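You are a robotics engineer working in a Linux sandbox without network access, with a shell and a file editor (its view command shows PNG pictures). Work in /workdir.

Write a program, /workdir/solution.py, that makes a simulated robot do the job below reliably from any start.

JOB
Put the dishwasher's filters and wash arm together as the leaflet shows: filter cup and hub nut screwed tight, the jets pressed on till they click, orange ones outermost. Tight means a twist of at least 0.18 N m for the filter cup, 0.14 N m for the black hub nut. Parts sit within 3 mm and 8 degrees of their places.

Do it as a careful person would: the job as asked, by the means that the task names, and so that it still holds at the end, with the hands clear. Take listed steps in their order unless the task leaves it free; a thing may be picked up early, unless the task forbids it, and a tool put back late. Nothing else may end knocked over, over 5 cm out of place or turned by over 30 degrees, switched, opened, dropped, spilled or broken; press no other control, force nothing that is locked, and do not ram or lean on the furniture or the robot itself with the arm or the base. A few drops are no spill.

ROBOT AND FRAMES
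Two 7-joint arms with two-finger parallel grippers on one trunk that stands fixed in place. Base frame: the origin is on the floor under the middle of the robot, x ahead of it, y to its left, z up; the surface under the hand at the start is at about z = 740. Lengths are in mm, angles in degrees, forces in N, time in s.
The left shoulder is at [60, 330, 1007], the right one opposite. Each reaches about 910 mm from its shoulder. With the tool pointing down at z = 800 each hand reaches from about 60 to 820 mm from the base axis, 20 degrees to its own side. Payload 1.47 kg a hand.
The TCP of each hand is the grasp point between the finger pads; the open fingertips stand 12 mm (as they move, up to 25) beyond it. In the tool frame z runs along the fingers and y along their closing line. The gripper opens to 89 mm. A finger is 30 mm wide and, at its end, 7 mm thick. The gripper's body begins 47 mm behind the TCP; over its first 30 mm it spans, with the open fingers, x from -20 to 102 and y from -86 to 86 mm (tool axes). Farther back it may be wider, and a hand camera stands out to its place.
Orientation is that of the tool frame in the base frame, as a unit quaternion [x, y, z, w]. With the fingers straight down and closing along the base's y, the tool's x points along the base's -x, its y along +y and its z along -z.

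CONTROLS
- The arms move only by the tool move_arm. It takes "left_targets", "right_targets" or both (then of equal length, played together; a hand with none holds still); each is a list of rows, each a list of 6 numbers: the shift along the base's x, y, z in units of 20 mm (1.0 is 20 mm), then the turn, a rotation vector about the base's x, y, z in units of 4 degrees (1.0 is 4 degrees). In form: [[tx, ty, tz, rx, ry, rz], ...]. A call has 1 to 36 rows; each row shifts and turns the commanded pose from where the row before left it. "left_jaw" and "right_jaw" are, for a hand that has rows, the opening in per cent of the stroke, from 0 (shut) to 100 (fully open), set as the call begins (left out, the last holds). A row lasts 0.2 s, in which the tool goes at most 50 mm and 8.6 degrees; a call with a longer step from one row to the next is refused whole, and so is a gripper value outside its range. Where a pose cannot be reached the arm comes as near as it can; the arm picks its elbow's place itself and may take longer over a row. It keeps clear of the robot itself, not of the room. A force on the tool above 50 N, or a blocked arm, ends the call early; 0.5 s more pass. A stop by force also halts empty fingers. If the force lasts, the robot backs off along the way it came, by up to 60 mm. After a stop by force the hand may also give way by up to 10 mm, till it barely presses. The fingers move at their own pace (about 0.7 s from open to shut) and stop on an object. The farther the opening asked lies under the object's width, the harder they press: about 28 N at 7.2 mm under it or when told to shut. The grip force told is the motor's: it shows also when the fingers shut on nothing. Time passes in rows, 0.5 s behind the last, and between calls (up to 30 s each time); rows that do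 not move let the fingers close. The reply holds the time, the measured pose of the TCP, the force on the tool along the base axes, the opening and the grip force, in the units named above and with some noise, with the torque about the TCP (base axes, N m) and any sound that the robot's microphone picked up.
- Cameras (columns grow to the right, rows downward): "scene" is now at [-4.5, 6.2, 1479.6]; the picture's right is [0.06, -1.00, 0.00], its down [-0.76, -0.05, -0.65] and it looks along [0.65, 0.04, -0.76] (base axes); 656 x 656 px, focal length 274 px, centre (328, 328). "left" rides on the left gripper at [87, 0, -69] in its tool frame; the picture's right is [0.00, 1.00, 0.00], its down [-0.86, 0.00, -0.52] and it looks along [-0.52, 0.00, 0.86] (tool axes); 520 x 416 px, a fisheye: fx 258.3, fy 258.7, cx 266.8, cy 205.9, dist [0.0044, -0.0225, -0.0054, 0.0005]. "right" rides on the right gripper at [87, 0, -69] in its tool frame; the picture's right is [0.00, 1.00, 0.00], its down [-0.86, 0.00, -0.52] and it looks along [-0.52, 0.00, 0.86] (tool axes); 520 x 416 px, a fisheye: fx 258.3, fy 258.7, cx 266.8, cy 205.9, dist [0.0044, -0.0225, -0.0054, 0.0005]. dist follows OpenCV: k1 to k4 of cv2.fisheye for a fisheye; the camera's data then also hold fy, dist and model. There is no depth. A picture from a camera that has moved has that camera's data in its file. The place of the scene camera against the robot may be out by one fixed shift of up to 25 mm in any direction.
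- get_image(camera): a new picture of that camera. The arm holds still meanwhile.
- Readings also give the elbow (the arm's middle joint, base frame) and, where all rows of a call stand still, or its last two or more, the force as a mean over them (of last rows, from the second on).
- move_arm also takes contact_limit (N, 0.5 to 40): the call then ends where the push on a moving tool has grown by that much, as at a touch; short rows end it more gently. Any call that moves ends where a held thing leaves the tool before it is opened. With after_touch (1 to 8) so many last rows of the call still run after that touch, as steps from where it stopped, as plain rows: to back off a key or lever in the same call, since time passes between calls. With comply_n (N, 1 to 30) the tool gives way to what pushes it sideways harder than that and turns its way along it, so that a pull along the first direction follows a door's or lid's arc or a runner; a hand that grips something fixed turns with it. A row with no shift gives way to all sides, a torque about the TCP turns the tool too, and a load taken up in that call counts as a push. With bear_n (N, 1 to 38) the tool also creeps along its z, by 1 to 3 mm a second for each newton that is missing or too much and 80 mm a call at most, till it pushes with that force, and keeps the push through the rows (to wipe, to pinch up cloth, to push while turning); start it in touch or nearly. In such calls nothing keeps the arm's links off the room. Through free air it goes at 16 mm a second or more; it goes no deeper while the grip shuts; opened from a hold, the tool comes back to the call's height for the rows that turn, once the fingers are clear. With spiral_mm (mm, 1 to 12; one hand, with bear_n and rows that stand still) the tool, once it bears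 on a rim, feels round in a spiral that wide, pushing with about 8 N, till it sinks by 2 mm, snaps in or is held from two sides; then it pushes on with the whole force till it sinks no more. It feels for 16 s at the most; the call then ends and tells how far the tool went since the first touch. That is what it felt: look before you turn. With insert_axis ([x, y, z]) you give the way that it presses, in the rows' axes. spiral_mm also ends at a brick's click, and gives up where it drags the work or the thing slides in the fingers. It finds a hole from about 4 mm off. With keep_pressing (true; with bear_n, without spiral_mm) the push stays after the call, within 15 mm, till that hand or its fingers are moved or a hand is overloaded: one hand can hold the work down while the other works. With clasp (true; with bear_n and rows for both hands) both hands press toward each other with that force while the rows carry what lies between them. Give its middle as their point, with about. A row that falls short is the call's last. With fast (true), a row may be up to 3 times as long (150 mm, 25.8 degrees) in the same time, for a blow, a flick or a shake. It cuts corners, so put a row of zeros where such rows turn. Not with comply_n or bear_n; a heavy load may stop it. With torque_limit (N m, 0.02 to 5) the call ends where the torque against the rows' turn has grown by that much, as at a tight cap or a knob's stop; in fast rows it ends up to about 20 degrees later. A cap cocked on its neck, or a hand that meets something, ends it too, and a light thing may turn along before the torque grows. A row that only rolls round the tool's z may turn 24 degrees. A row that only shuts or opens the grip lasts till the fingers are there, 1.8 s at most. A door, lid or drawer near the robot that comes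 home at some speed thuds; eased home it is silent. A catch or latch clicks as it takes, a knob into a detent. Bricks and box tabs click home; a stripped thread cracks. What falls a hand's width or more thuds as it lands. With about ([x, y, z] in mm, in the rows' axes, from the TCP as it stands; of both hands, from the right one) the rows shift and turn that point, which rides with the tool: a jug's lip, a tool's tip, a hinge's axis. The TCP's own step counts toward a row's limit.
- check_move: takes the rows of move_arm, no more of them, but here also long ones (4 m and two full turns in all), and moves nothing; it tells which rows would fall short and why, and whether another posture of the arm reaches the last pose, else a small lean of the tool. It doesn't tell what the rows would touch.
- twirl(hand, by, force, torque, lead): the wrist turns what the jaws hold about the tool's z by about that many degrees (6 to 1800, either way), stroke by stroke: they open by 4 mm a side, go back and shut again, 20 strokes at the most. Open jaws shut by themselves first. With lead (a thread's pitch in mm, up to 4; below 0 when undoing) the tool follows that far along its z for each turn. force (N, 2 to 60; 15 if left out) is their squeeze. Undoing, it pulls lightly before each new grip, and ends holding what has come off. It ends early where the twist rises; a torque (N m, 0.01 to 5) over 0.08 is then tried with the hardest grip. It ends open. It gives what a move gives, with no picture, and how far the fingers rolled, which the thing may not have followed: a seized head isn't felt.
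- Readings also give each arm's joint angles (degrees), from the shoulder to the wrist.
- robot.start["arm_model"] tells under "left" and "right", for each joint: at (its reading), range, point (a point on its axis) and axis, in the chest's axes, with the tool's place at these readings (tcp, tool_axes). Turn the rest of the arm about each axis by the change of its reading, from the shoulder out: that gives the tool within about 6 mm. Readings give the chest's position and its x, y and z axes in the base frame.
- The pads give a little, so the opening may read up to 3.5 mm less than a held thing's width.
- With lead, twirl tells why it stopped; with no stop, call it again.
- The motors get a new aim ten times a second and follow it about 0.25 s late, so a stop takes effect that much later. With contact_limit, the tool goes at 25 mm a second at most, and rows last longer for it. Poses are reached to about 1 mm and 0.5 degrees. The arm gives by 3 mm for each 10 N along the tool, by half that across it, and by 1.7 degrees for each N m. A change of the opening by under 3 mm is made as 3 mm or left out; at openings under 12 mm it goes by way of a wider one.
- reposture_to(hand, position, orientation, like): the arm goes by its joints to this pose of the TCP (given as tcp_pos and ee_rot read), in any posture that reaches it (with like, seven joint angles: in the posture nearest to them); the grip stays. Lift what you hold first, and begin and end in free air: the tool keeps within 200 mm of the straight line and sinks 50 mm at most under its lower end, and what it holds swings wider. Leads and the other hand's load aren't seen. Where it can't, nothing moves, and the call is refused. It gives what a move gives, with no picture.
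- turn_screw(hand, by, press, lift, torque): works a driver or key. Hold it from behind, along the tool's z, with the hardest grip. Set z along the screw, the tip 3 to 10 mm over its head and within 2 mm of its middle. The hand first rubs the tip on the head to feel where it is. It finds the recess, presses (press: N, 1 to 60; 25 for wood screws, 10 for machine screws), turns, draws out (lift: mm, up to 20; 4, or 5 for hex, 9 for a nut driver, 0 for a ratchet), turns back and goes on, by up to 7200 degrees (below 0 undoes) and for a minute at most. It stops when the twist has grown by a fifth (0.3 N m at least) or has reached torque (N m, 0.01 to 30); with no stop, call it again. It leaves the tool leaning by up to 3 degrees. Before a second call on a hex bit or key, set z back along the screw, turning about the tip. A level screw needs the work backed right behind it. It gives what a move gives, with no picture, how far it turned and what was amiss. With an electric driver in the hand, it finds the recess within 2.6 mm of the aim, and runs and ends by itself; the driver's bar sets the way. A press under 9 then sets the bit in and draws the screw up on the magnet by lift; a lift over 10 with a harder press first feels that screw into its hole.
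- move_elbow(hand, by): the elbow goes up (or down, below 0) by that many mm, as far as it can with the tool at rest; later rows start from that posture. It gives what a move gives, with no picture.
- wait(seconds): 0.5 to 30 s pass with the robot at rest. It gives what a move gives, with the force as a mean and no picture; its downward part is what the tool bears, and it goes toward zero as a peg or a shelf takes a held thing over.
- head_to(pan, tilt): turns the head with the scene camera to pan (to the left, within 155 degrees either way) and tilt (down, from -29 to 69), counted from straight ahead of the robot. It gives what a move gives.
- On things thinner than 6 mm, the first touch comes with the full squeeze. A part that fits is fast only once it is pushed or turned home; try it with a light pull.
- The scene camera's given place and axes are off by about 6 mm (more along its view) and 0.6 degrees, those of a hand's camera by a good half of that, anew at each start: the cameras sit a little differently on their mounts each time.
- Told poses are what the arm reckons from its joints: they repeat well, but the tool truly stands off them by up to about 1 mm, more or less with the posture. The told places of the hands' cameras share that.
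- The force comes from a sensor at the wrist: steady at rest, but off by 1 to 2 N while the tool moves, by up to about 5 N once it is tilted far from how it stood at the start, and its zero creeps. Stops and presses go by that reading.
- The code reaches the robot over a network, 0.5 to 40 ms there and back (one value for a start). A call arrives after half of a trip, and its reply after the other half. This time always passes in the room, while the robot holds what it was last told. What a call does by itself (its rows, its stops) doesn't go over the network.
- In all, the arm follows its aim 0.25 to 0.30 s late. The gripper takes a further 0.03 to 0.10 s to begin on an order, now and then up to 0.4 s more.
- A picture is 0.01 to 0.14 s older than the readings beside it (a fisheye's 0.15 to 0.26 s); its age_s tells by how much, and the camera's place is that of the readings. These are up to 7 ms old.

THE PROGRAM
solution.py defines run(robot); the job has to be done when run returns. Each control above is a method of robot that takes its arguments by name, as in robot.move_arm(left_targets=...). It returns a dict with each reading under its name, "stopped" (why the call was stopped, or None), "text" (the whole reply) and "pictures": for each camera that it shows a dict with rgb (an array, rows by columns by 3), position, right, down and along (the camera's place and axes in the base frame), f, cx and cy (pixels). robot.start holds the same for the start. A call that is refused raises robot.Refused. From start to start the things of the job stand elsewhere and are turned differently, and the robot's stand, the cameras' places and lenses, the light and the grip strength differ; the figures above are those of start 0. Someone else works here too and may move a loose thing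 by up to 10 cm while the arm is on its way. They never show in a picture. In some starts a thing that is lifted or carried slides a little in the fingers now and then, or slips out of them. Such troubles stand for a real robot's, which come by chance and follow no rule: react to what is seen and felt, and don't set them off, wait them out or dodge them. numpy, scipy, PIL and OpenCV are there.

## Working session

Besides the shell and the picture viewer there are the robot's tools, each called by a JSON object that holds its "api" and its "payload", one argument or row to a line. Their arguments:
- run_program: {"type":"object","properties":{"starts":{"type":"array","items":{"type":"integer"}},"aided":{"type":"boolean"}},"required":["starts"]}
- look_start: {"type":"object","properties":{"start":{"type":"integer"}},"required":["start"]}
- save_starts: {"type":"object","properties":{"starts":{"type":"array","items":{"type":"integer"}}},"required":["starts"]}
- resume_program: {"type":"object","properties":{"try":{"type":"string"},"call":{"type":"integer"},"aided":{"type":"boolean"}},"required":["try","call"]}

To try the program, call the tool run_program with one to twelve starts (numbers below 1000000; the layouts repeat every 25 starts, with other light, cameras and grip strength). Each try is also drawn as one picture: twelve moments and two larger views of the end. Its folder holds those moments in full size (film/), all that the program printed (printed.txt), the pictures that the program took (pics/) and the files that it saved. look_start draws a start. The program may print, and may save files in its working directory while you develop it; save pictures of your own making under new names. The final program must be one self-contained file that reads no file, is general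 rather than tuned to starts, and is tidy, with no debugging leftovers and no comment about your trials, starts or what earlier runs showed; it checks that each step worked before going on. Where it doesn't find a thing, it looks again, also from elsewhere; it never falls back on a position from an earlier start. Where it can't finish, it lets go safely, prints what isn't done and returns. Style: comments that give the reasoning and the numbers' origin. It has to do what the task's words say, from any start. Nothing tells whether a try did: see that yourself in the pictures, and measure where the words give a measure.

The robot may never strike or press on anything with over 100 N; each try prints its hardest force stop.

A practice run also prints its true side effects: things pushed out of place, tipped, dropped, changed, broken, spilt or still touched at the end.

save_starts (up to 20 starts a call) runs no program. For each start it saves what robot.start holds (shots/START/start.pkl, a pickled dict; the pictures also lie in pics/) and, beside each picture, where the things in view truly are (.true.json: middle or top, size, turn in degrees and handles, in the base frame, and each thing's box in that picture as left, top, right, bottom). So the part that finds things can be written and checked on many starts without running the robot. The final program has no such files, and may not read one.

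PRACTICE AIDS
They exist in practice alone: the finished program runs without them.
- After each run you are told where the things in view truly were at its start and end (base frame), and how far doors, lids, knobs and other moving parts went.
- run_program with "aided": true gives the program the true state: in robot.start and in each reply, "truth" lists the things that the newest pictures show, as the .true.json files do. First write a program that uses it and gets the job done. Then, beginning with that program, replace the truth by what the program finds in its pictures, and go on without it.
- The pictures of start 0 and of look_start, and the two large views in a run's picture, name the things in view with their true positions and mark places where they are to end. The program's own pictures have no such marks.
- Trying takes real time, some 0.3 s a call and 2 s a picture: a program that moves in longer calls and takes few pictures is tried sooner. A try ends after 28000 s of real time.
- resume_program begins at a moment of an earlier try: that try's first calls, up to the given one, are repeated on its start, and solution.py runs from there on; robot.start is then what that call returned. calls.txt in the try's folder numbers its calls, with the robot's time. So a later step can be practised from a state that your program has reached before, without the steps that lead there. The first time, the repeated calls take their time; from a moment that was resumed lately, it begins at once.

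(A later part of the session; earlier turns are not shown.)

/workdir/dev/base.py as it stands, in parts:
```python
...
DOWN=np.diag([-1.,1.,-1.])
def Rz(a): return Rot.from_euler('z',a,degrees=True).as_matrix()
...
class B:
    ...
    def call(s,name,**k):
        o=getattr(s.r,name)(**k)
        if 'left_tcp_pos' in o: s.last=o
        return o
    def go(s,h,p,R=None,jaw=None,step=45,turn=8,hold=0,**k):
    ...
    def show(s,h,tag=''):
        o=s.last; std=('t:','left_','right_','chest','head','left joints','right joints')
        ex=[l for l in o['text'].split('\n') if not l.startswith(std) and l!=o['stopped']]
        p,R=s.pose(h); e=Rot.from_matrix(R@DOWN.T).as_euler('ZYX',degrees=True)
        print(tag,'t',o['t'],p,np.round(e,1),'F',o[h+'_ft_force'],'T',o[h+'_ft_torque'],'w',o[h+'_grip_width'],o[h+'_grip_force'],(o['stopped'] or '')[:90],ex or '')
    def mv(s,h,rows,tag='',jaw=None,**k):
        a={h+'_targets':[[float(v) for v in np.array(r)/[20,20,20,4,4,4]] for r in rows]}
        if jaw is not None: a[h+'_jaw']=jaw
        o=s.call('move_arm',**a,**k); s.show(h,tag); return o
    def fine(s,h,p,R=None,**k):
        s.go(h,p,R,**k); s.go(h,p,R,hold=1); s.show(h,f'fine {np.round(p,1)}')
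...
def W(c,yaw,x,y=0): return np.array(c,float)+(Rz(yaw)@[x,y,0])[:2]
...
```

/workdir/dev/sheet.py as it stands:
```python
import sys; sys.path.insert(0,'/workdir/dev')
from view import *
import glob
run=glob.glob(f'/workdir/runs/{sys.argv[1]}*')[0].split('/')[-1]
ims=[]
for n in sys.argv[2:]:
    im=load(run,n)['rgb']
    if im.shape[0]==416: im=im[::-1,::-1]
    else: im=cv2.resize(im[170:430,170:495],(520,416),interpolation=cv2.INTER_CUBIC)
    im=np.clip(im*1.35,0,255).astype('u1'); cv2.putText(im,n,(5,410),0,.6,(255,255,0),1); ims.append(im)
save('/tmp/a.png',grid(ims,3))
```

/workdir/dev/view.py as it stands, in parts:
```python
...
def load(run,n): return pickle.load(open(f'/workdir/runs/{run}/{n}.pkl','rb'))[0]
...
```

```bash
cd /workdir; cut -c1-330 runs/015_start8/printed.txt
```

```text
fine [ 449.2 -183.3  768. ] t 413.8 [ 449.6 -183.8  768.3] [-37.1  -0.    0.3] F [0.1, -0.1, 0.0] T [0.01, 0.01, 0.0] w 40.1 0.1  
shut t 415.0 [ 449.6 -183.8  768.3] [-37.1  -0.    0.3] F [0.5, 0.0, 0.0] T [0.0, 0.06, 0.0] w 17.5 28.0  
 t 416.6 [ 449.  -182.5  899.8] [-37.1  -0.1   0.1] F [0.1, -0.1, -0.2] T [0.01, 0.0, 0.0] w 17.5 27.6  
fine [516.6 -41.8 878. ] t 419.7 [517.1 -41.7 877.4] [-37.1  -0.1   0.1] F [0.2, -0.1, -0.2] T [0.01, 0.01, 0.0] w 17.5 27.4  
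down t 422.6 [517.4 -41.6 869.6] [-37.1  -0.1   0.1] F [0.4, -0.3, 0.9] T [0.01, -0.02, 0.0] w 17.5 27.8 stopped in row 12 (right hand): the force on the tool changed by as much as was asked; the 
push0 t 423.9 [517.4 -41.7 869.3] [-37.1  -0.1   0.1] F [0.4, 0.1, 2.0] T [-0.04, 0.0, 0.0] w 17.5 28.7  
push1 t 425.0 [517.4 -41.5 868.9] [-37.1  -0.1   0.1] F [0.5, -0.3, 3.8] T [-0.03, 0.03, 0.0] w 17.5 28.3  
push2 t 426.2 [517.4 -41.5 868.8] [-37.2  -0.3   0.3] F [1.4, -0.7, 5.3] T [-0.04, 0.0, -0.01] w 17.5 27.8  
push3 t 427.4 [517.3 -41.5 868.8] [-37.2  -0.3   0.3] F [1.3, -0.8, 5.3] T [-0.04, -0.01, 0.0] w 17.5 28.5  
push4 t 428.6 [517.8 -42.1 867.9] [-37.2  -0.3   0.3] F [1.5, -1.5, 6.8] T [-0.05, 0.0, 0.01] w 17.5 27.8  
push5 t 429.8 [518.  -41.9 867.9] [-37.1  -0.1   0.3] F [1.3, -1.2, 7.0] T [-0.04, 0.0, 0.01] w 17.5 27.6  
push6 t 430.9 [518.1 -41.7 867.8] [-37.1  -0.4   0.4] F [1.1, -1.2, 8.6] T [-0.08, -0.01, 0.02] w 17.5 27.7  
push7 t 432.1 [518.9 -41.5 866.8] [-37.1  -0.2   0.4] F [1.4, -1.0, 8.7] T [-0.05, 0.0, 0.01] w 17.5 27.7  
push8 t 433.3 [518.6 -41.8 866.7] [-37.2  -0.2   0.5] F [2.2, -0.8, 9.9] T [0.0, 0.0, -0.01] w 17.5 27.7  
push9 t 434.5 [518.9 -41.4 865.9] [-37.1  -0.4   0.4] F [1.2, -1.7, 10.9] T [-0.04, -0.01, 0.02] w 17.5 27.4  
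push10 t 435.7 [518.7 -41.6 865.8] [-37.2  -0.3   0.6] F [1.9, -1.0, 11.3] T [-0.02, -0.03, -0.01] w 17.5 28.3  
push11 t 436.9 [518.9 -41.4 865.4] [-37.2  -0.3   0.5] F [2.0, -1.9, 12.6] T [-0.08, -0.02, 0.02] w 17.5 27.7  
push12 t 438.0 [518.8 -41.2 865. ] [-37.2  -0.3   0.6] F [1.5, -1.5, 14.5] T [-0.02, -0.04, 0.01] w 17.5 27.2  
push13 t 439.2 [518.9 -41.1 864.6] [-37.2  -0.3   0.7] F [1.6, -1.7, 15.7] T [-0.04, -0.02, 0.01] w 17.5 28.1  
push14 t 440.4 [519.1 -40.9 864.5] [-37.2  -0.3   0.7] F [1.6, -1.7, 16.1] T [-0.05, 0.0, 0.01] w 17.5 27.9  
push15 t 441.6 [519.1 -40.8 864.3] [-37.1  -0.3   0.7] F [1.5, -2.0, 17.2] T [-0.04, 0.0, 0.02] w 17.5 28.3  
push16 t 442.8 [519.3 -40.5 861.7] [-37.2  -0.1   0.7] F [1.9, -0.9, 14.6] T [-0.03, 0.03, 0.0] w 17.5 28.0  ['heard: snap']
push17 t 443.9 [519.2 -40.7 861.3] [-37.3  -0.2   0.8] F [2.9, -1.7, 16.1] T [-0.01, 0.0, -0.01] w 17.5 27.8  
push18 t 445.1 [519.4 -40.4 861.2] [-37.1  -0.1   0.7] F [1.5, -2.5, 18.2] T [0.01, 0.09, 0.05] w 17.5 28.3  
push19 t 446.3 [519.3 -40.6 861.2] [-37.2  -0.2   0.9] F [2.5, -1.3, 19.0] T [-0.01, 0.03, -0.01] w 17.5 27.9  
push20 t 447.5 [519.7 -40.5 860.5] [-37.2  -0.3   0.8] F [2.3, -2.8, 20.3] T [-0.02, 0.01, 0.02] w 17.5 28.3  
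push21 t 448.7 [519.7 -40.6 860.1] [-37.2  -0.2   0.9] F [2.4, -1.7, 20.1] T [-0.03, 0.04, 0.01] w 17.5 28.2  
[('dishwasher sump', [469.0, -6.0, 796.0], 143.0, 0), ('white wash arm', [467.0, -4.0, 835.0], -34.0, 5), ('yellow jet', [550.0, -320.0, 747.0], 55.0, 0), ('yellow jet', [519.0, -39.0, 840.0], 85.0, 3), ('orange jet', [340.0, -204.0, 747.0], 9.0, 0), ('orange jet', [552.0, -160.0, 747.0], 130.0, 0)]
open t 450.5 [519.4 -40.8 861. ] [-37.2  -0.2   0.9] F [0.1, -0.2, -0.2] T [0.02, 0.0, 0.0] w 39.6 0.2  
up t 451.5 [517.3 -42.4 907.9] [-37.2  -0.2   0.2] F [0.2, -0.2, 0.2] T [0.01, 0.01, 0.0] w 39.6 0.0  
[('dishwasher sump', [469.0, -6.0, 796.0], 143.0, 0), ('white wash arm', [466.0, -3.0, 834.0], -34.0, 0), ('yellow jet', [550.0, -320.0, 747.0], 55.0, 0), ('yellow jet', [517.0, -38.0, 845.0], 85.0, 1), ('orange jet', [340.0, -204.0, 747.0], 9.0, 0), ('orange jet', [552.0, -160.0, 747.0], 130.0, 0)]
fine [ 550 -320  768] t 455.7 [ 550.  -320.1  768.6] [-36.9  -0.   -0.1] F [0.0, -0.1, -0.1] T [0.02, -0.01, -0.01] w 39.6 0.1  
shut t 456.9 [ 550.  -320.1  768.6] [-36.9  -0.   -0.1] F [0.0, -0.1, 0.1] T [0.01, -0.02, 0.0] w 18.0 27.6  
 t 458.5 [ 549.5 -319.9  899.4] [-36.9  -0.   -0.1] F [0.2, 0.0, -0.5] T [0.0, 0.01, 0.0] w 18.0 27.7  
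fine [418.5  33.4 878. ] t 462.7 [419.1  33.5 878.2] [-36.9  -0.   -0.1] F [0.0, 0.1, -0.2] T [-0.02, -0.01, -0.01] w 18.0 28.0  
down t 465.4 [418.9  33.8 870.9] [-36.9  -0.   -0.1] F [0.2, -0.1, 1.0] T [0.0, -0.01, -0.01] w 18.0 28.1 stopped in row 11 (right hand): the force on the tool changed by as much as was asked; the 
push0 t 466.6 [418.9  33.9 870.7] [-36.9  -0.   -0.1] F [0.2, -0.1, 2.1] T [-0.02, 0.01, 0.0] w 18.0 27.5  
push1 t 467.8 [419.   34.1 870.5] [-36.9  -0.   -0.1] F [0.1, -0.4, 3.9] T [-0.02, -0.01, 0.0] w 18.0 27.9  
push2 t 469.0 [419.3  34.6 870.7] [-36.9  -0.1  -0.1] F [0.1, -0.9, 5.7] T [-0.03, 0.02, 0.0] w 18.0 28.6  
push3 t 470.1 [419.1  34.2 870.6] [-36.9  -0.1   0. ] F [0.7, -0.4, 7.3] T [-0.04, -0.01, 0.0] w 18.0 28.4  
push4 t 471.3 [419.   34.2 870.6] [-36.9  -0.1   0. ] F [0.6, -0.6, 7.4] T [-0.02, -0.01, 0.0] w 18.0 28.0  
push5 t 472.5 [419.2  34.5 870.5] [-36.9   0.    0.1] F [-0.2, -0.4, 8.8] T [-0.01, 0.04, -0.01] w 18.0 27.7  
push6 t 473.7 [419.2  34.6 870.4] [-36.9  -0.1   0. ] F [0.9, -0.7, 10.6] T [-0.07, 0.01, 0.0] w 18.0 28.4  
push7 t 474.9 [419.4  34.8 870.4] [-37.   -0.1   0.1] F [0.7, -1.5, 12.4] T [-0.06, 0.01, -0.02] w 18.0 27.8  
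push8 t 476.1 [419.6  35.1 870.2] [-37.   -0.1   0.1] F [0.7, -1.9, 13.7] T [-0.09, 0.04, -0.04] w 18.0 28.2  
push9 t 477.2 [420.   35.7 869.6] [-37.   -0.2   0.2] F [0.6, -2.1, 15.4] T [-0.11, 0.02, -0.04] w 18.0 28.3  
push10 t 478.4 [420.1  35.9 869.4] [-37.   -0.1   0.3] F [0.1, -1.2, 16.9] T [-0.11, 0.0, -0.03] w 18.0 27.9  
push11 t 479.6 [420.3  36.2 869.2] [-37.   -0.1   0.3] F [0.2, -1.9, 18.5] T [-0.12, 0.06, -0.04] w 18.0 27.9  
push12 t 480.8 [420.3  36.2 869.3] [-37.   -0.1   0.3] F [0.2, -1.4, 18.7] T [-0.14, 0.03, -0.03] w 18.0 27.8  
push13 t 482.0 [420.3  36.3 869.2] [-36.8  -0.2   0.5] F [1.1, -0.8, 20.2] T [-0.1, 0.01, 0.0] w 18.0 27.7  
push14 t 483.1 [420.3  36.3 869. ] [-36.8  -0.2   0.5] F [1.4, -0.9, 21.4] T [-0.13, 0.04, 0.0] w 18.0 28.3  
push15 t 484.3 [420.4  36.4 868.7] [-37.   -0.2   0.5] F [1.2, -1.8, 23.5] T [-0.14, 0.03, -0.01] w 18.5 27.7  
push16 t 485.5 [420.5  36.8 868.4] [-36.8  -0.2   0.5] F [1.5, -1.8, 24.4] T [-0.14, 0.07, 0.0] w 18.5 27.8  
push17 t 486.7 [420.6  37.  868.2] [-36.8  -0.2   0.5] F [1.3, -1.9, 25.0] T [-0.17, 0.05, 0.0] w 18.5 27.8  
push18 t 487.9 [420.8  37.4 868. ] [-37.   -0.2   0.5] F [1.0, -2.7, 26.7] T [-0.16, 0.07, -0.03] w 18.5 27.7  
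push19 t 489.1 [420.8  37.5 867.4] [-36.8  -0.1   0.7] F [0.8, -1.5, 27.0] T [-0.16, 0.07, -0.01] w 18.5 28.0  
push20 t 490.2 [419.7  36.9 861.8] [-36.8   0.    0.5] F [0.7, 0.4, 19.2] T [-0.1, 0.07, 0.0] w 18.0 27.8  
push21 t 491.4 [419.9  37.3 861.6] [-36.8  -0.1   0.4] F [0.6, -1.0, 21.6] T [-0.13, 0.07, 0.0] w 18.0 27.8  
[('dishwasher sump', [469.0, -6.0, 796.0], 143.0, 0), ('white wash arm', [466.0, -3.0, 835.0], -39.0, 5), ('yellow jet', [420.0, 38.0, 849.0], 59.0, 3), ('yellow jet', [514.0, -42.0, 850.0], 80.0, 6), ('orange jet', [340.0, -204.0, 747.0], 9.0, 0), ('orange jet', [552.0, -160.0, 747.0], 130.0, 0)]
open t 493.7 [420.2  37.2 862.6] [-36.8  -0.1   0.4] F [0.0, -0.3, -0.1] T [0.04, -0.01, 0.0] w 39.6 0.1  
up t 494.8 [418.9  33.8 908.7] [-36.9   0.   -0.3] F [0.1, 0.0, -0.3] T [0.0, 0.0, 0.0] w 39.6 0.0  
[('dishwasher sump', [469.0, -6.0, 796.0], 143.0, 0), ('white wash arm', [467.0, -4.0, 834.0], -37.0, 0), ('yellow jet', [422.0, 36.0, 853.0], 63.0, 12), ('yellow jet', [516.0, -41.0, 845.0], 82.0, 1), ('orange jet', [340.0, -204.0, 747.0], 9.0, 0), ('orange jet', [552.0, -160.0, 747.0], 130.0, 0)]
fine [ 552 -160  768] t 498.8 [ 551.7 -160.5  767.7] [-37.    0.    0.1] F [0.0, -0.2, 0.0] T [0.03, -0.01, -0.01] w 39.6 0.0  
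shut t 500.0 [ 551.6 -160.5  767.7] [-37.    0.    0.1] F [-0.1, -0.1, 0.1] T [0.02, -0.03, 0.0] w 21.6 27.5  
 t 501.6 [ 552.5 -160.4  900.7] [-37.    0.    0.1] F [0.0, -0.4, -0.3] T [0.06, -0.01, -0.01] w 21.6 27.8  
fine [559.  -73.7 878. ] t 506.0 [558.7 -72.4 878. ] [-37.    0.    0.1] F [0.2, -0.2, -0.4] T [0.03, 0.02, -0.01] w 21.6 28.1  
down t 509.9 [559.5 -72.8 864.8] [-37.    0.    0.1] F [0.3, -0.2, 1.4] T [0.0, -0.02, 0.0] w 21.6 27.7 stopped in row 17 (right hand): the force on the tool changed by as much as was asked; the 
push0 t 511.1 [559.5 -72.8 864.6] [-37.    0.    0.1] F [0.3, -0.3, 1.8] T [0.02, -0.01, -0.01] w 21.6 28.0  
push1 t 512.3 [559.7 -72.7 864.2] [-37.   -0.1   0.1] F [0.2, -0.2, 3.4] T [-0.02, -0.01, 0.0] w 21.6 27.9  
push2 t 513.4 [559.4 -73.  864.1] [-37.   -0.1   0.1] F [0.8, -0.4, 4.0] T [-0.04, -0.02, -0.01] w 21.6 27.6  
push3 t 514.6 [559.8 -72.6 863.8] [-37.   -0.1   0.1] F [0.1, -0.3, 4.9] T [-0.01, -0.04, 0.0] w 21.6 27.4  
push4 t 515.8 [559.8 -72.4 863.6] [-37.   -0.3   0.3] F [1.0, -0.9, 6.7] T [-0.01, -0.02, 0.0] w 21.6 27.6  
push5 t 517.0 [559.9 -72.2 863.4] [-37.   -0.3   0.3] F [0.9, -0.7, 8.0] T [-0.06, -0.03, 0.01] w 21.6 27.7  
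push6 t 518.2 [560.4 -72.8 862.6] [-37.   -0.2   0.4] F [0.7, -0.6, 8.8] T [-0.02, -0.03, 0.0] w 21.6 28.4  
push7 t 519.4 [560.7 -72.4 862.5] [-37.   -0.3   0.5] F [0.7, -0.8, 10.0] T [-0.05, -0.03, 0.02] w 21.6 28.2  
push8 t 520.5 [560.6 -72.4 862.2] [-37.   -0.4   0.5] F [1.7, -1.2, 11.1] T [-0.07, -0.02, 0.01] w 21.6 28.1  
push9 t 521.7 [560.6 -72.5 862.1] [-37.   -0.3   0.5] F [1.1, -0.7, 12.5] T [-0.05, -0.04, 0.0] w 21.6 28.4  
push10 t 522.9 [560.9 -72.  861.9] [-37.   -0.4   0.6] F [1.1, -1.4, 14.2] T [-0.05, -0.03, 0.0] w 21.6 27.7  
push11 t 524.1 [560.9 -72.  861.9] [-37.   -0.4   0.6] F [1.2, -1.2, 14.1] T [0.0, -0.02, 0.01] w 21.6 28.0  
push12 t 525.3 [561.1 -71.4 861.7] [-37.   -0.4   0.6] F [1.0, -1.4, 15.5] T [-0.01, -0.05, 0.01] w 21.6 28.2  
push13 t 526.4 [561.4 -71.  861.5] [-37.   -0.4   0.7] F [0.9, -1.2, 16.8] T [-0.07, -0.07, 0.01] w 21.6 27.9  
push14 t 527.6 [561.4 -71.5 860.2] [-37.1  -0.3   0.8] F [1.3, -0.7, 16.5] T [-0.03, -0.09, -0.02] w 21.6 28.0  
push15 t 528.8 [561.7 -71.3 859.6] [-37.1  -0.3   0.9] F [1.5, -0.5, 16.8] T [-0.02, -0.05, -0.02] w 21.6 28.2  
push16 t 530.0 [561.8 -71.1 859.4] [-37.   -0.4   0.9] F [1.5, -0.9, 18.1] T [0.0, -0.06, -0.01] w 21.6 27.8  
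push17 t 531.2 [561.8 -71.  859.2] [-37.   -0.4   1. ] F [1.3, -1.2, 19.6] T [0.01, -0.06, 0.01] w 21.6 27.9  
push18 t 532.4 [561.9 -70.9 859.2] [-37.   -0.4   1. ] F [1.4, -1.1, 19.8] T [-0.02, -0.05, 0.01] w 21.6 27.7  
push19 t 533.5 [562.2 -70.6 858.8] [-37.   -0.4   1. ] F [1.4, -1.2, 20.7] T [-0.03, -0.05, 0.01] w 21.6 28.0  
push20 t 534.7 [562.6 -70.1 858.5] [-37.   -0.4   1. ] F [1.5, -1.4, 22.0] T [-0.04, -0.04, 0.02] w 21.6 27.9  
push21 t 535.9 [562.3 -70.3 858.1] [-37.   -0.4   1.2] F [1.6, -0.9, 23.2] T [-0.03, -0.09, 0.0] w 21.6 27.6  
[('dishwasher sump', [469.0, -6.0, 796.0], 143.0, 0), ('white wash arm', [467.0, -4.0, 835.0], -35.0, 5), ('yellow jet', [423.0, 33.0, 859.0], 67.0, 17), ('yellow jet', [519.0, -39.0, 839.0], 85.0, 5), ('orange jet', [340.0, -204.0, 747.0], 9.0, 0), ('orange jet', [563.0, -70.0, 838.0], 129.0, 2)]
open t 537.8 [562.  -70.1 859.4] [-37.   -0.4   1.2] F [-0.1, -0.1, -0.3] T [0.01, -0.02, 0.0] w 39.6 0.1  
up t 538.7 [559.6 -73.1 902.3] [-37.1   0.1   0.2] F [0.3, -0.5, 0.0] T [0.06, 0.01, -0.01] w 39.6 0.0  
[('dishwasher sump', [469.0, -6.0, 796.0], 143.0, 0), ('white wash arm', [466.0, -3.0, 834.0], -35.0, 0), ('yellow jet', [420.0, 35.0, 853.0], 66.0, 13), ('yellow jet', [517.0, -39.0, 845.0], 85.0, 1), ('orange jet', [340.0, -204.0, 747.0], 9.0, 0), ('orange jet', [561.0, -69.0, 849.0], 129.0, 6)]
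fine [ 340 -204  768] t 542.9 [ 340.  -204.   768.5] [-37.   -0.1  -0.1] F [0.2, -0.1, -0.1] T [0.02, 0.01, 0.0] w 39.6 0.1  
shut t 544.1 [ 340.1 -204.   768.2] [-37.   -0.1  -0.1] F [-0.1, -0.2, -0.2] T [0.04, -0.03, 0.0] w 22.1 28.5  
 t 545.7 [ 339.9 -204.2  899.6] [-37.   -0.2  -0.2] F [0.1, -0.1, -0.3] T [0.02, -0.01, 0.0] w 22.1 28.6  
fine [374.6  66.3 878. ] t 549.6 [375.2  67.1 878.5] [-37.   -0.3  -0.1] F [0.1, -0.4, -0.3] T [0.06, 0.0, -0.01] w 22.1 28.0  
down t 553.5 [375.3  66.8 865.5] [-37.   -0.3  -0.1] F [0.3, -0.4, 1.6] T [0.02, -0.02, 0.0] w 22.1 28.1 stopped in row 17 (right hand): the force on the tool changed by as much as was asked; the 
push0 t 554.7 [375.3  66.8 865.3] [-37.   -0.3  -0.1] F [0.3, -0.3, 2.2] T [0.01, -0.01, 0.0] w 22.1 28.0  
push1 t 555.9 [375.4  67.1 865. ] [-37.   -0.3  -0.1] F [0.3, -0.4, 4.0] T [-0.01, -0.02, 0.0] w 22.1 27.9  
push2 t 557.1 [374.9  66.5 864.7] [-37.   -0.3  -0.1] F [0.9, -0.6, 5.7] T [0.0, -0.01, 0.0] w 22.1 28.0  
push3 t 558.3 [375.2  67.  864.6] [-37.   -0.3  -0.1] F [0.7, -0.4, 6.1] T [-0.05, 0.01, 0.0] w 22.1 28.1  
push4 t 559.5 [375.5  67.1 864.4] [-37.   -0.4   0. ] F [0.1, -0.2, 7.6] T [-0.02, 0.01, 0.0] w 22.1 27.0  
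push5 t 560.6 [375.4  67.  864.2] [-37.   -0.4   0. ] F [1.3, -0.9, 9.4] T [-0.04, 0.0, 0.0] w 22.1 27.7  
push6 t 561.8 [375.7  67.6 863.9] [-37.   -0.3   0.1] F [1.2, -1.1, 11.4] T [-0.07, -0.02, 0.0] w 22.1 28.1  
push7 t 563.0 [375.4  68.1 863.7] [-37.   -0.3   0.1] F [0.8, -1.0, 12.3] T [-0.07, -0.02, 0.0] w 22.1 28.5  
push8 t 564.2 [375.4  68.  863.6] [-37.   -0.3   0.1] F [0.8, -0.6, 12.7] T [-0.07, -0.01, 0.0] w 22.1 27.9  
push9 t 565.4 [374.9  68.8 863.1] [-36.8  -0.2   0.1] F [-0.2, -0.5, 14.2] T [-0.04, 0.05, -0.01] w 22.1 28.2  
push10 t 566.6 [374.7  69.5 862.5] [-36.8  -0.2   0.2] F [-0.2, 0.3, 14.3] T [-0.05, 0.04, -0.01] w 22.1 27.9  
push11 t 567.7 [374.4  69.8 862.2] [-36.8  -0.1   0.1] F [-0.7, 0.6, 15.1] T [-0.05, 0.08, -0.01] w 22.1 27.9  
push12 t 568.9 [373.9  70.3 861.4] [-36.9  -0.    0.3] F [-1.2, 1.2, 16.3] T [-0.07, 0.1, -0.01] w 22.1 28.5  
push13 t 570.1 [373.9  70.5 861.1] [-36.8  -0.    0.4] F [-2.0, 1.3, 17.0] T [-0.03, 0.08, -0.02] w 22.1 28.1  
push14 t 571.3 [373.6  71.2 860.6] [-36.8   0.1   0.3] F [-2.5, 1.7, 17.6] T [-0.02, 0.11, -0.02] w 22.1 28.2  
push15 t 572.5 [372.9  71.2 859.9] [-36.8   0.    0.5] F [-2.6, 2.2, 17.7] T [-0.02, 0.13, -0.03] w 22.1 28.1  
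push16 t 573.6 [372.6  71.9 859.1] [-36.7   0.1   0.4] F [-3.6, 2.6, 19.1] T [-0.01, 0.15, -0.03] w 22.1 28.2  
push17 t 574.8 [372.2  71.9 858.6] [-36.7   0.3   0.4] F [-3.9, 3.1, 19.5] T [0.02, 0.16, -0.03] w 22.1 28.1  
push18 t 576.0 [371.7  72.5 858.1] [-36.7   0.3   0.4] F [-4.5, 3.2, 20.2] T [0.02, 0.22, -0.04] w 22.1 28.3  
push19 t 577.2 [371.5  73.2 857.2] [-36.7   0.4   0.5] F [-5.1, 3.6, 20.5] T [0.03, 0.23, -0.04] w 22.1 27.9  
push20 t 578.4 [371.   73.2 856.8] [-36.6   0.4   0.4] F [-5.2, 4.0, 20.8] T [0.07, 0.24, -0.04] w 22.1 28.6  
push21 t 579.6 [370.8  73.2 856.5] [-36.6   0.5   0.4] F [-5.9, 4.1, 21.5] T [0.05, 0.24, -0.05] w 22.1 28.0  
[('dishwasher sump', [465.0, -3.0, 800.0], 143.0, 5), ('white wash arm', [460.0, 2.0, 839.0], -36.0, 10), ('yellow jet', [413.0, 42.0, 846.0], 63.0, 12), ('orange jet', [370.0, 74.0, 837.0], 9.0, 2)]
open t 581.7 [373.3  72.6 859.9] [-37.    0.3   0.1] F [0.1, 0.0, -0.2] T [0.0, 0.0, -0.01] w 40.1 0.0  
up t 582.7 [375.1  66.5 903. ] [-37.1  -0.   -0.1] F [-0.2, -0.4, -0.2] T [0.06, -0.05, -0.01] w 40.1 0.0  ['heard: thud']
[('dishwasher sump', [469.0, -6.0, 796.0], 143.0, 0), ('white wash arm', [467.0, -4.0, 835.0], -33.0, 1), ('yellow jet', [444.0, 92.0, 749.0], 69.0, 87), ('yellow jet', [519.0, -38.0, 844.0], 86.0, 1), ('orange jet', [410.0, 83.0, 751.0], 133.0, 91), ('orange jet', [564.0, -67.0, 847.0], 131.0, 5)]
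```

```bash
cd /workdir; python dev/sheet.py 015 j62.4_1 j62.4_2 j62.4_3 j115.5_1 j115.5_2 j115.5_3 j-115.5_1 j-115.5_2 j-62.4_3
```

```text
(no output)
```

View /tmp/a.png

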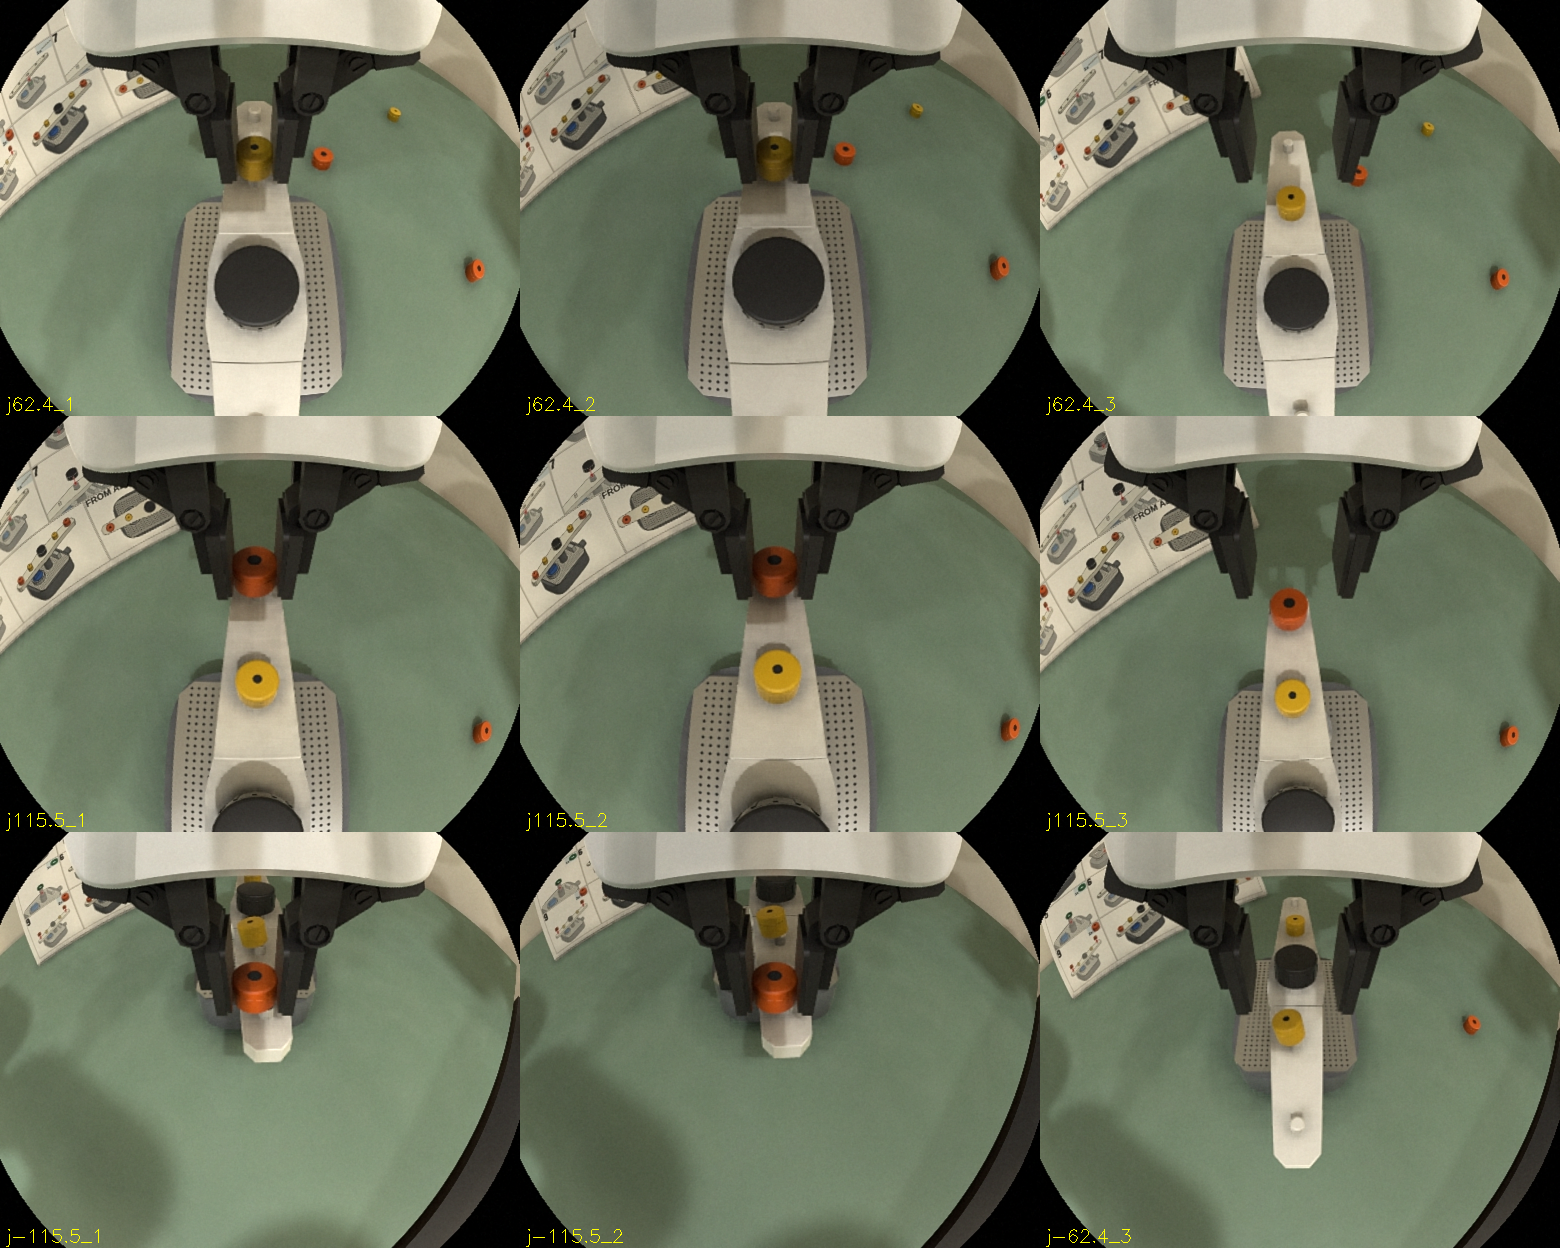

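```bash
cd /workdir; python - <<'E'
import json
print(json.load(open('shots/8/pics/000_scene.true.json')))
E
cat dev/base.py > solution.py; cat >> solution.py <<'E'
def run(robot):
    b=B(robot); h='right'
    b.go('left',(380,450,1000)); b.go(h,(380,-450,1000))
    T=lambda: b.r.get_image(camera='scene')['truth']
    t0=T(); sh=np.array([60,-330])
    for name,x in [('yellow jet',62.4),('orange jet',115.5)]:
        arm=[t for t in T() if t['name']=='white wash arm'][0]
        jets=sorted([t for t in t0 if t['name']==name],key=lambda t:np.linalg.norm(t['centre'][:2]-sh))
        t=jets[0]['centre'][:2]
        peg=min((W(arm['centre'][:2],arm['yaw'],s*x) for s in (1,-1)),key=lambda p:np.linalg.norm(p-sh))
        if max(np.linalg.norm(peg-sh),np.linalg.norm(t-sh))>715: print('far'); continue
        yaw=(arm['yaw']+180)%180-180
        b.go(h,(*t,900),Rz(-20)@DOWN,jaw=45)
        b.go(h,(*t,768)); b.go(h,(*t,768),hold=1); b.call('move_arm',right_targets=[Z],right_jaw=0)
        b.go(h,(*t,830))
        b.go(h,(*peg,830),Rz(yaw)@DOWN)
        b.fine(h,(*peg,795))
        b.mv(h,[[0,0,-1,0,0,0]]*20,'down',contact_limit=3)
        log=[]
        for i in range(36):
            o=b.call('move_arm',right_targets=[[0,0,-.05,0,0,0],Z])
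            log.append(f"{o[h+'_tcp_pos'][2]}:{o[h+'_ft_force'][2]}")
            if o[h+'_ft_force'][2]>40 or 'heard' in o['text']: log.append(str(o.get('heard'))); break
        b.show(h); print(name,' '.join(log))
        b.call('move_arm',right_targets=[[0,0,.05*i*.8,0,0,0]]); b.call('move_arm',right_targets=[Z],right_jaw=45); b.go(h,(*peg,900)); b.go(h,(380,-450,1000))
        print([(t['name'],t['centre'],t['yaw'],t['tilt']) for t in T() if t['name']==name and np.linalg.norm(t['centre'][:2]-peg)<20],peg)
E
```

```text
{'time_s': 0.0, 'things': [{'name': 'dishwasher sump', 'centre': [469.0, -7.0, 796.0], 'size': [179.0, 120.0, 112.0], 'yaw': 143.0, 'tilt': 0, 'foot_top_z': [740.0, 852.0], 'box': [315, 312, 362, 357]}, {'name': 'steel filter screen', 'centre': [489.0, 233.0, 750.0], 'size': [140.0, 108.0, 20.0], 'yaw': -106.0, 'tilt': 0, 'foot_top_z': [740.0, 760.0], 'box': [247, 317, 293, 349]}, {'name': 'blue strainer', 'centre': [655.0, 44.0, 754.0], 'size': [40.0, 40.0, 29.0], 'yaw': 30.0, 'tilt': 0, 'foot_top_z': [740.0, 769.0], 'box': [319, 292, 329, 303]}, {'name': 'green bearing ring', 'centre': [752.0, 309.0, 744.0], 'size': [28.0, 27.0, 9.0], 'yaw': -174.0, 'tilt': 0, 'foot_top_z': [740.0, 749.0], 'box': [259, 277, 266, 283]}, {'name': 'white wash arm', 'centre': [633.0, -201.0, 751.0], 'size': [278.0, 44.0, 23.0], 'yaw': -88.0, 'tilt': 0, 'foot_top_z': [740.0, 763.0], 'box': [351, 299, 423, 310]}, {'name': 'filter cup', 'centre': [576.0, 366.0, 760.0], 'size': [48.0, 48.0, 40.0], 'yaw': 111.0, 'tilt': 0, 'foot_top_z': [740.0, 780.0], 'box': [230, 302, 245, 317]}, {'name': 'black hub nut', 'centre': [715.0, -183.0, 749.0], 'size': [32.0, 32.0, 19.0], 'yaw': -39.0, 'tilt': 0, 'foot_top_z': [740.0, 759.0], 'box': [376, 284, 385, 293]}, {'name': 'yellow jet',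 'centre': [550.0, -320.0, 747.0], 'size': [18.0, 18.0, 15.0], 'yaw': 55.0, 'tilt': 0, 'foot_top_z': [740.0, 755.0]}, {'name': 'yellow jet', 'centre': [449.0, -183.0, 747.0], 'size': [18.0, 18.0, 15.0], 'yaw': 86.0, 'tilt': 0, 'foot_top_z': [740.0, 755.0], 'box': [384, 341, 390, 348]}, {'name': 'orange jet', 'centre': [340.0, -204.0, 747.0], 'size': [22.0, 22.0, 15.0], 'yaw': 9.0, 'tilt': 0, 'foot_top_z': [740.0, 755.0], 'box': [393, 370, 401, 378]}, {'name': 'orange jet', 'centre': [552.0, -160.0, 747.0], 'size': [22.0, 22.0, 15.0], 'yaw': 130.0, 'tilt': 0, 'foot_top_z': [740.0, 755.0], 'box': [375, 317, 381, 324]}]}
```

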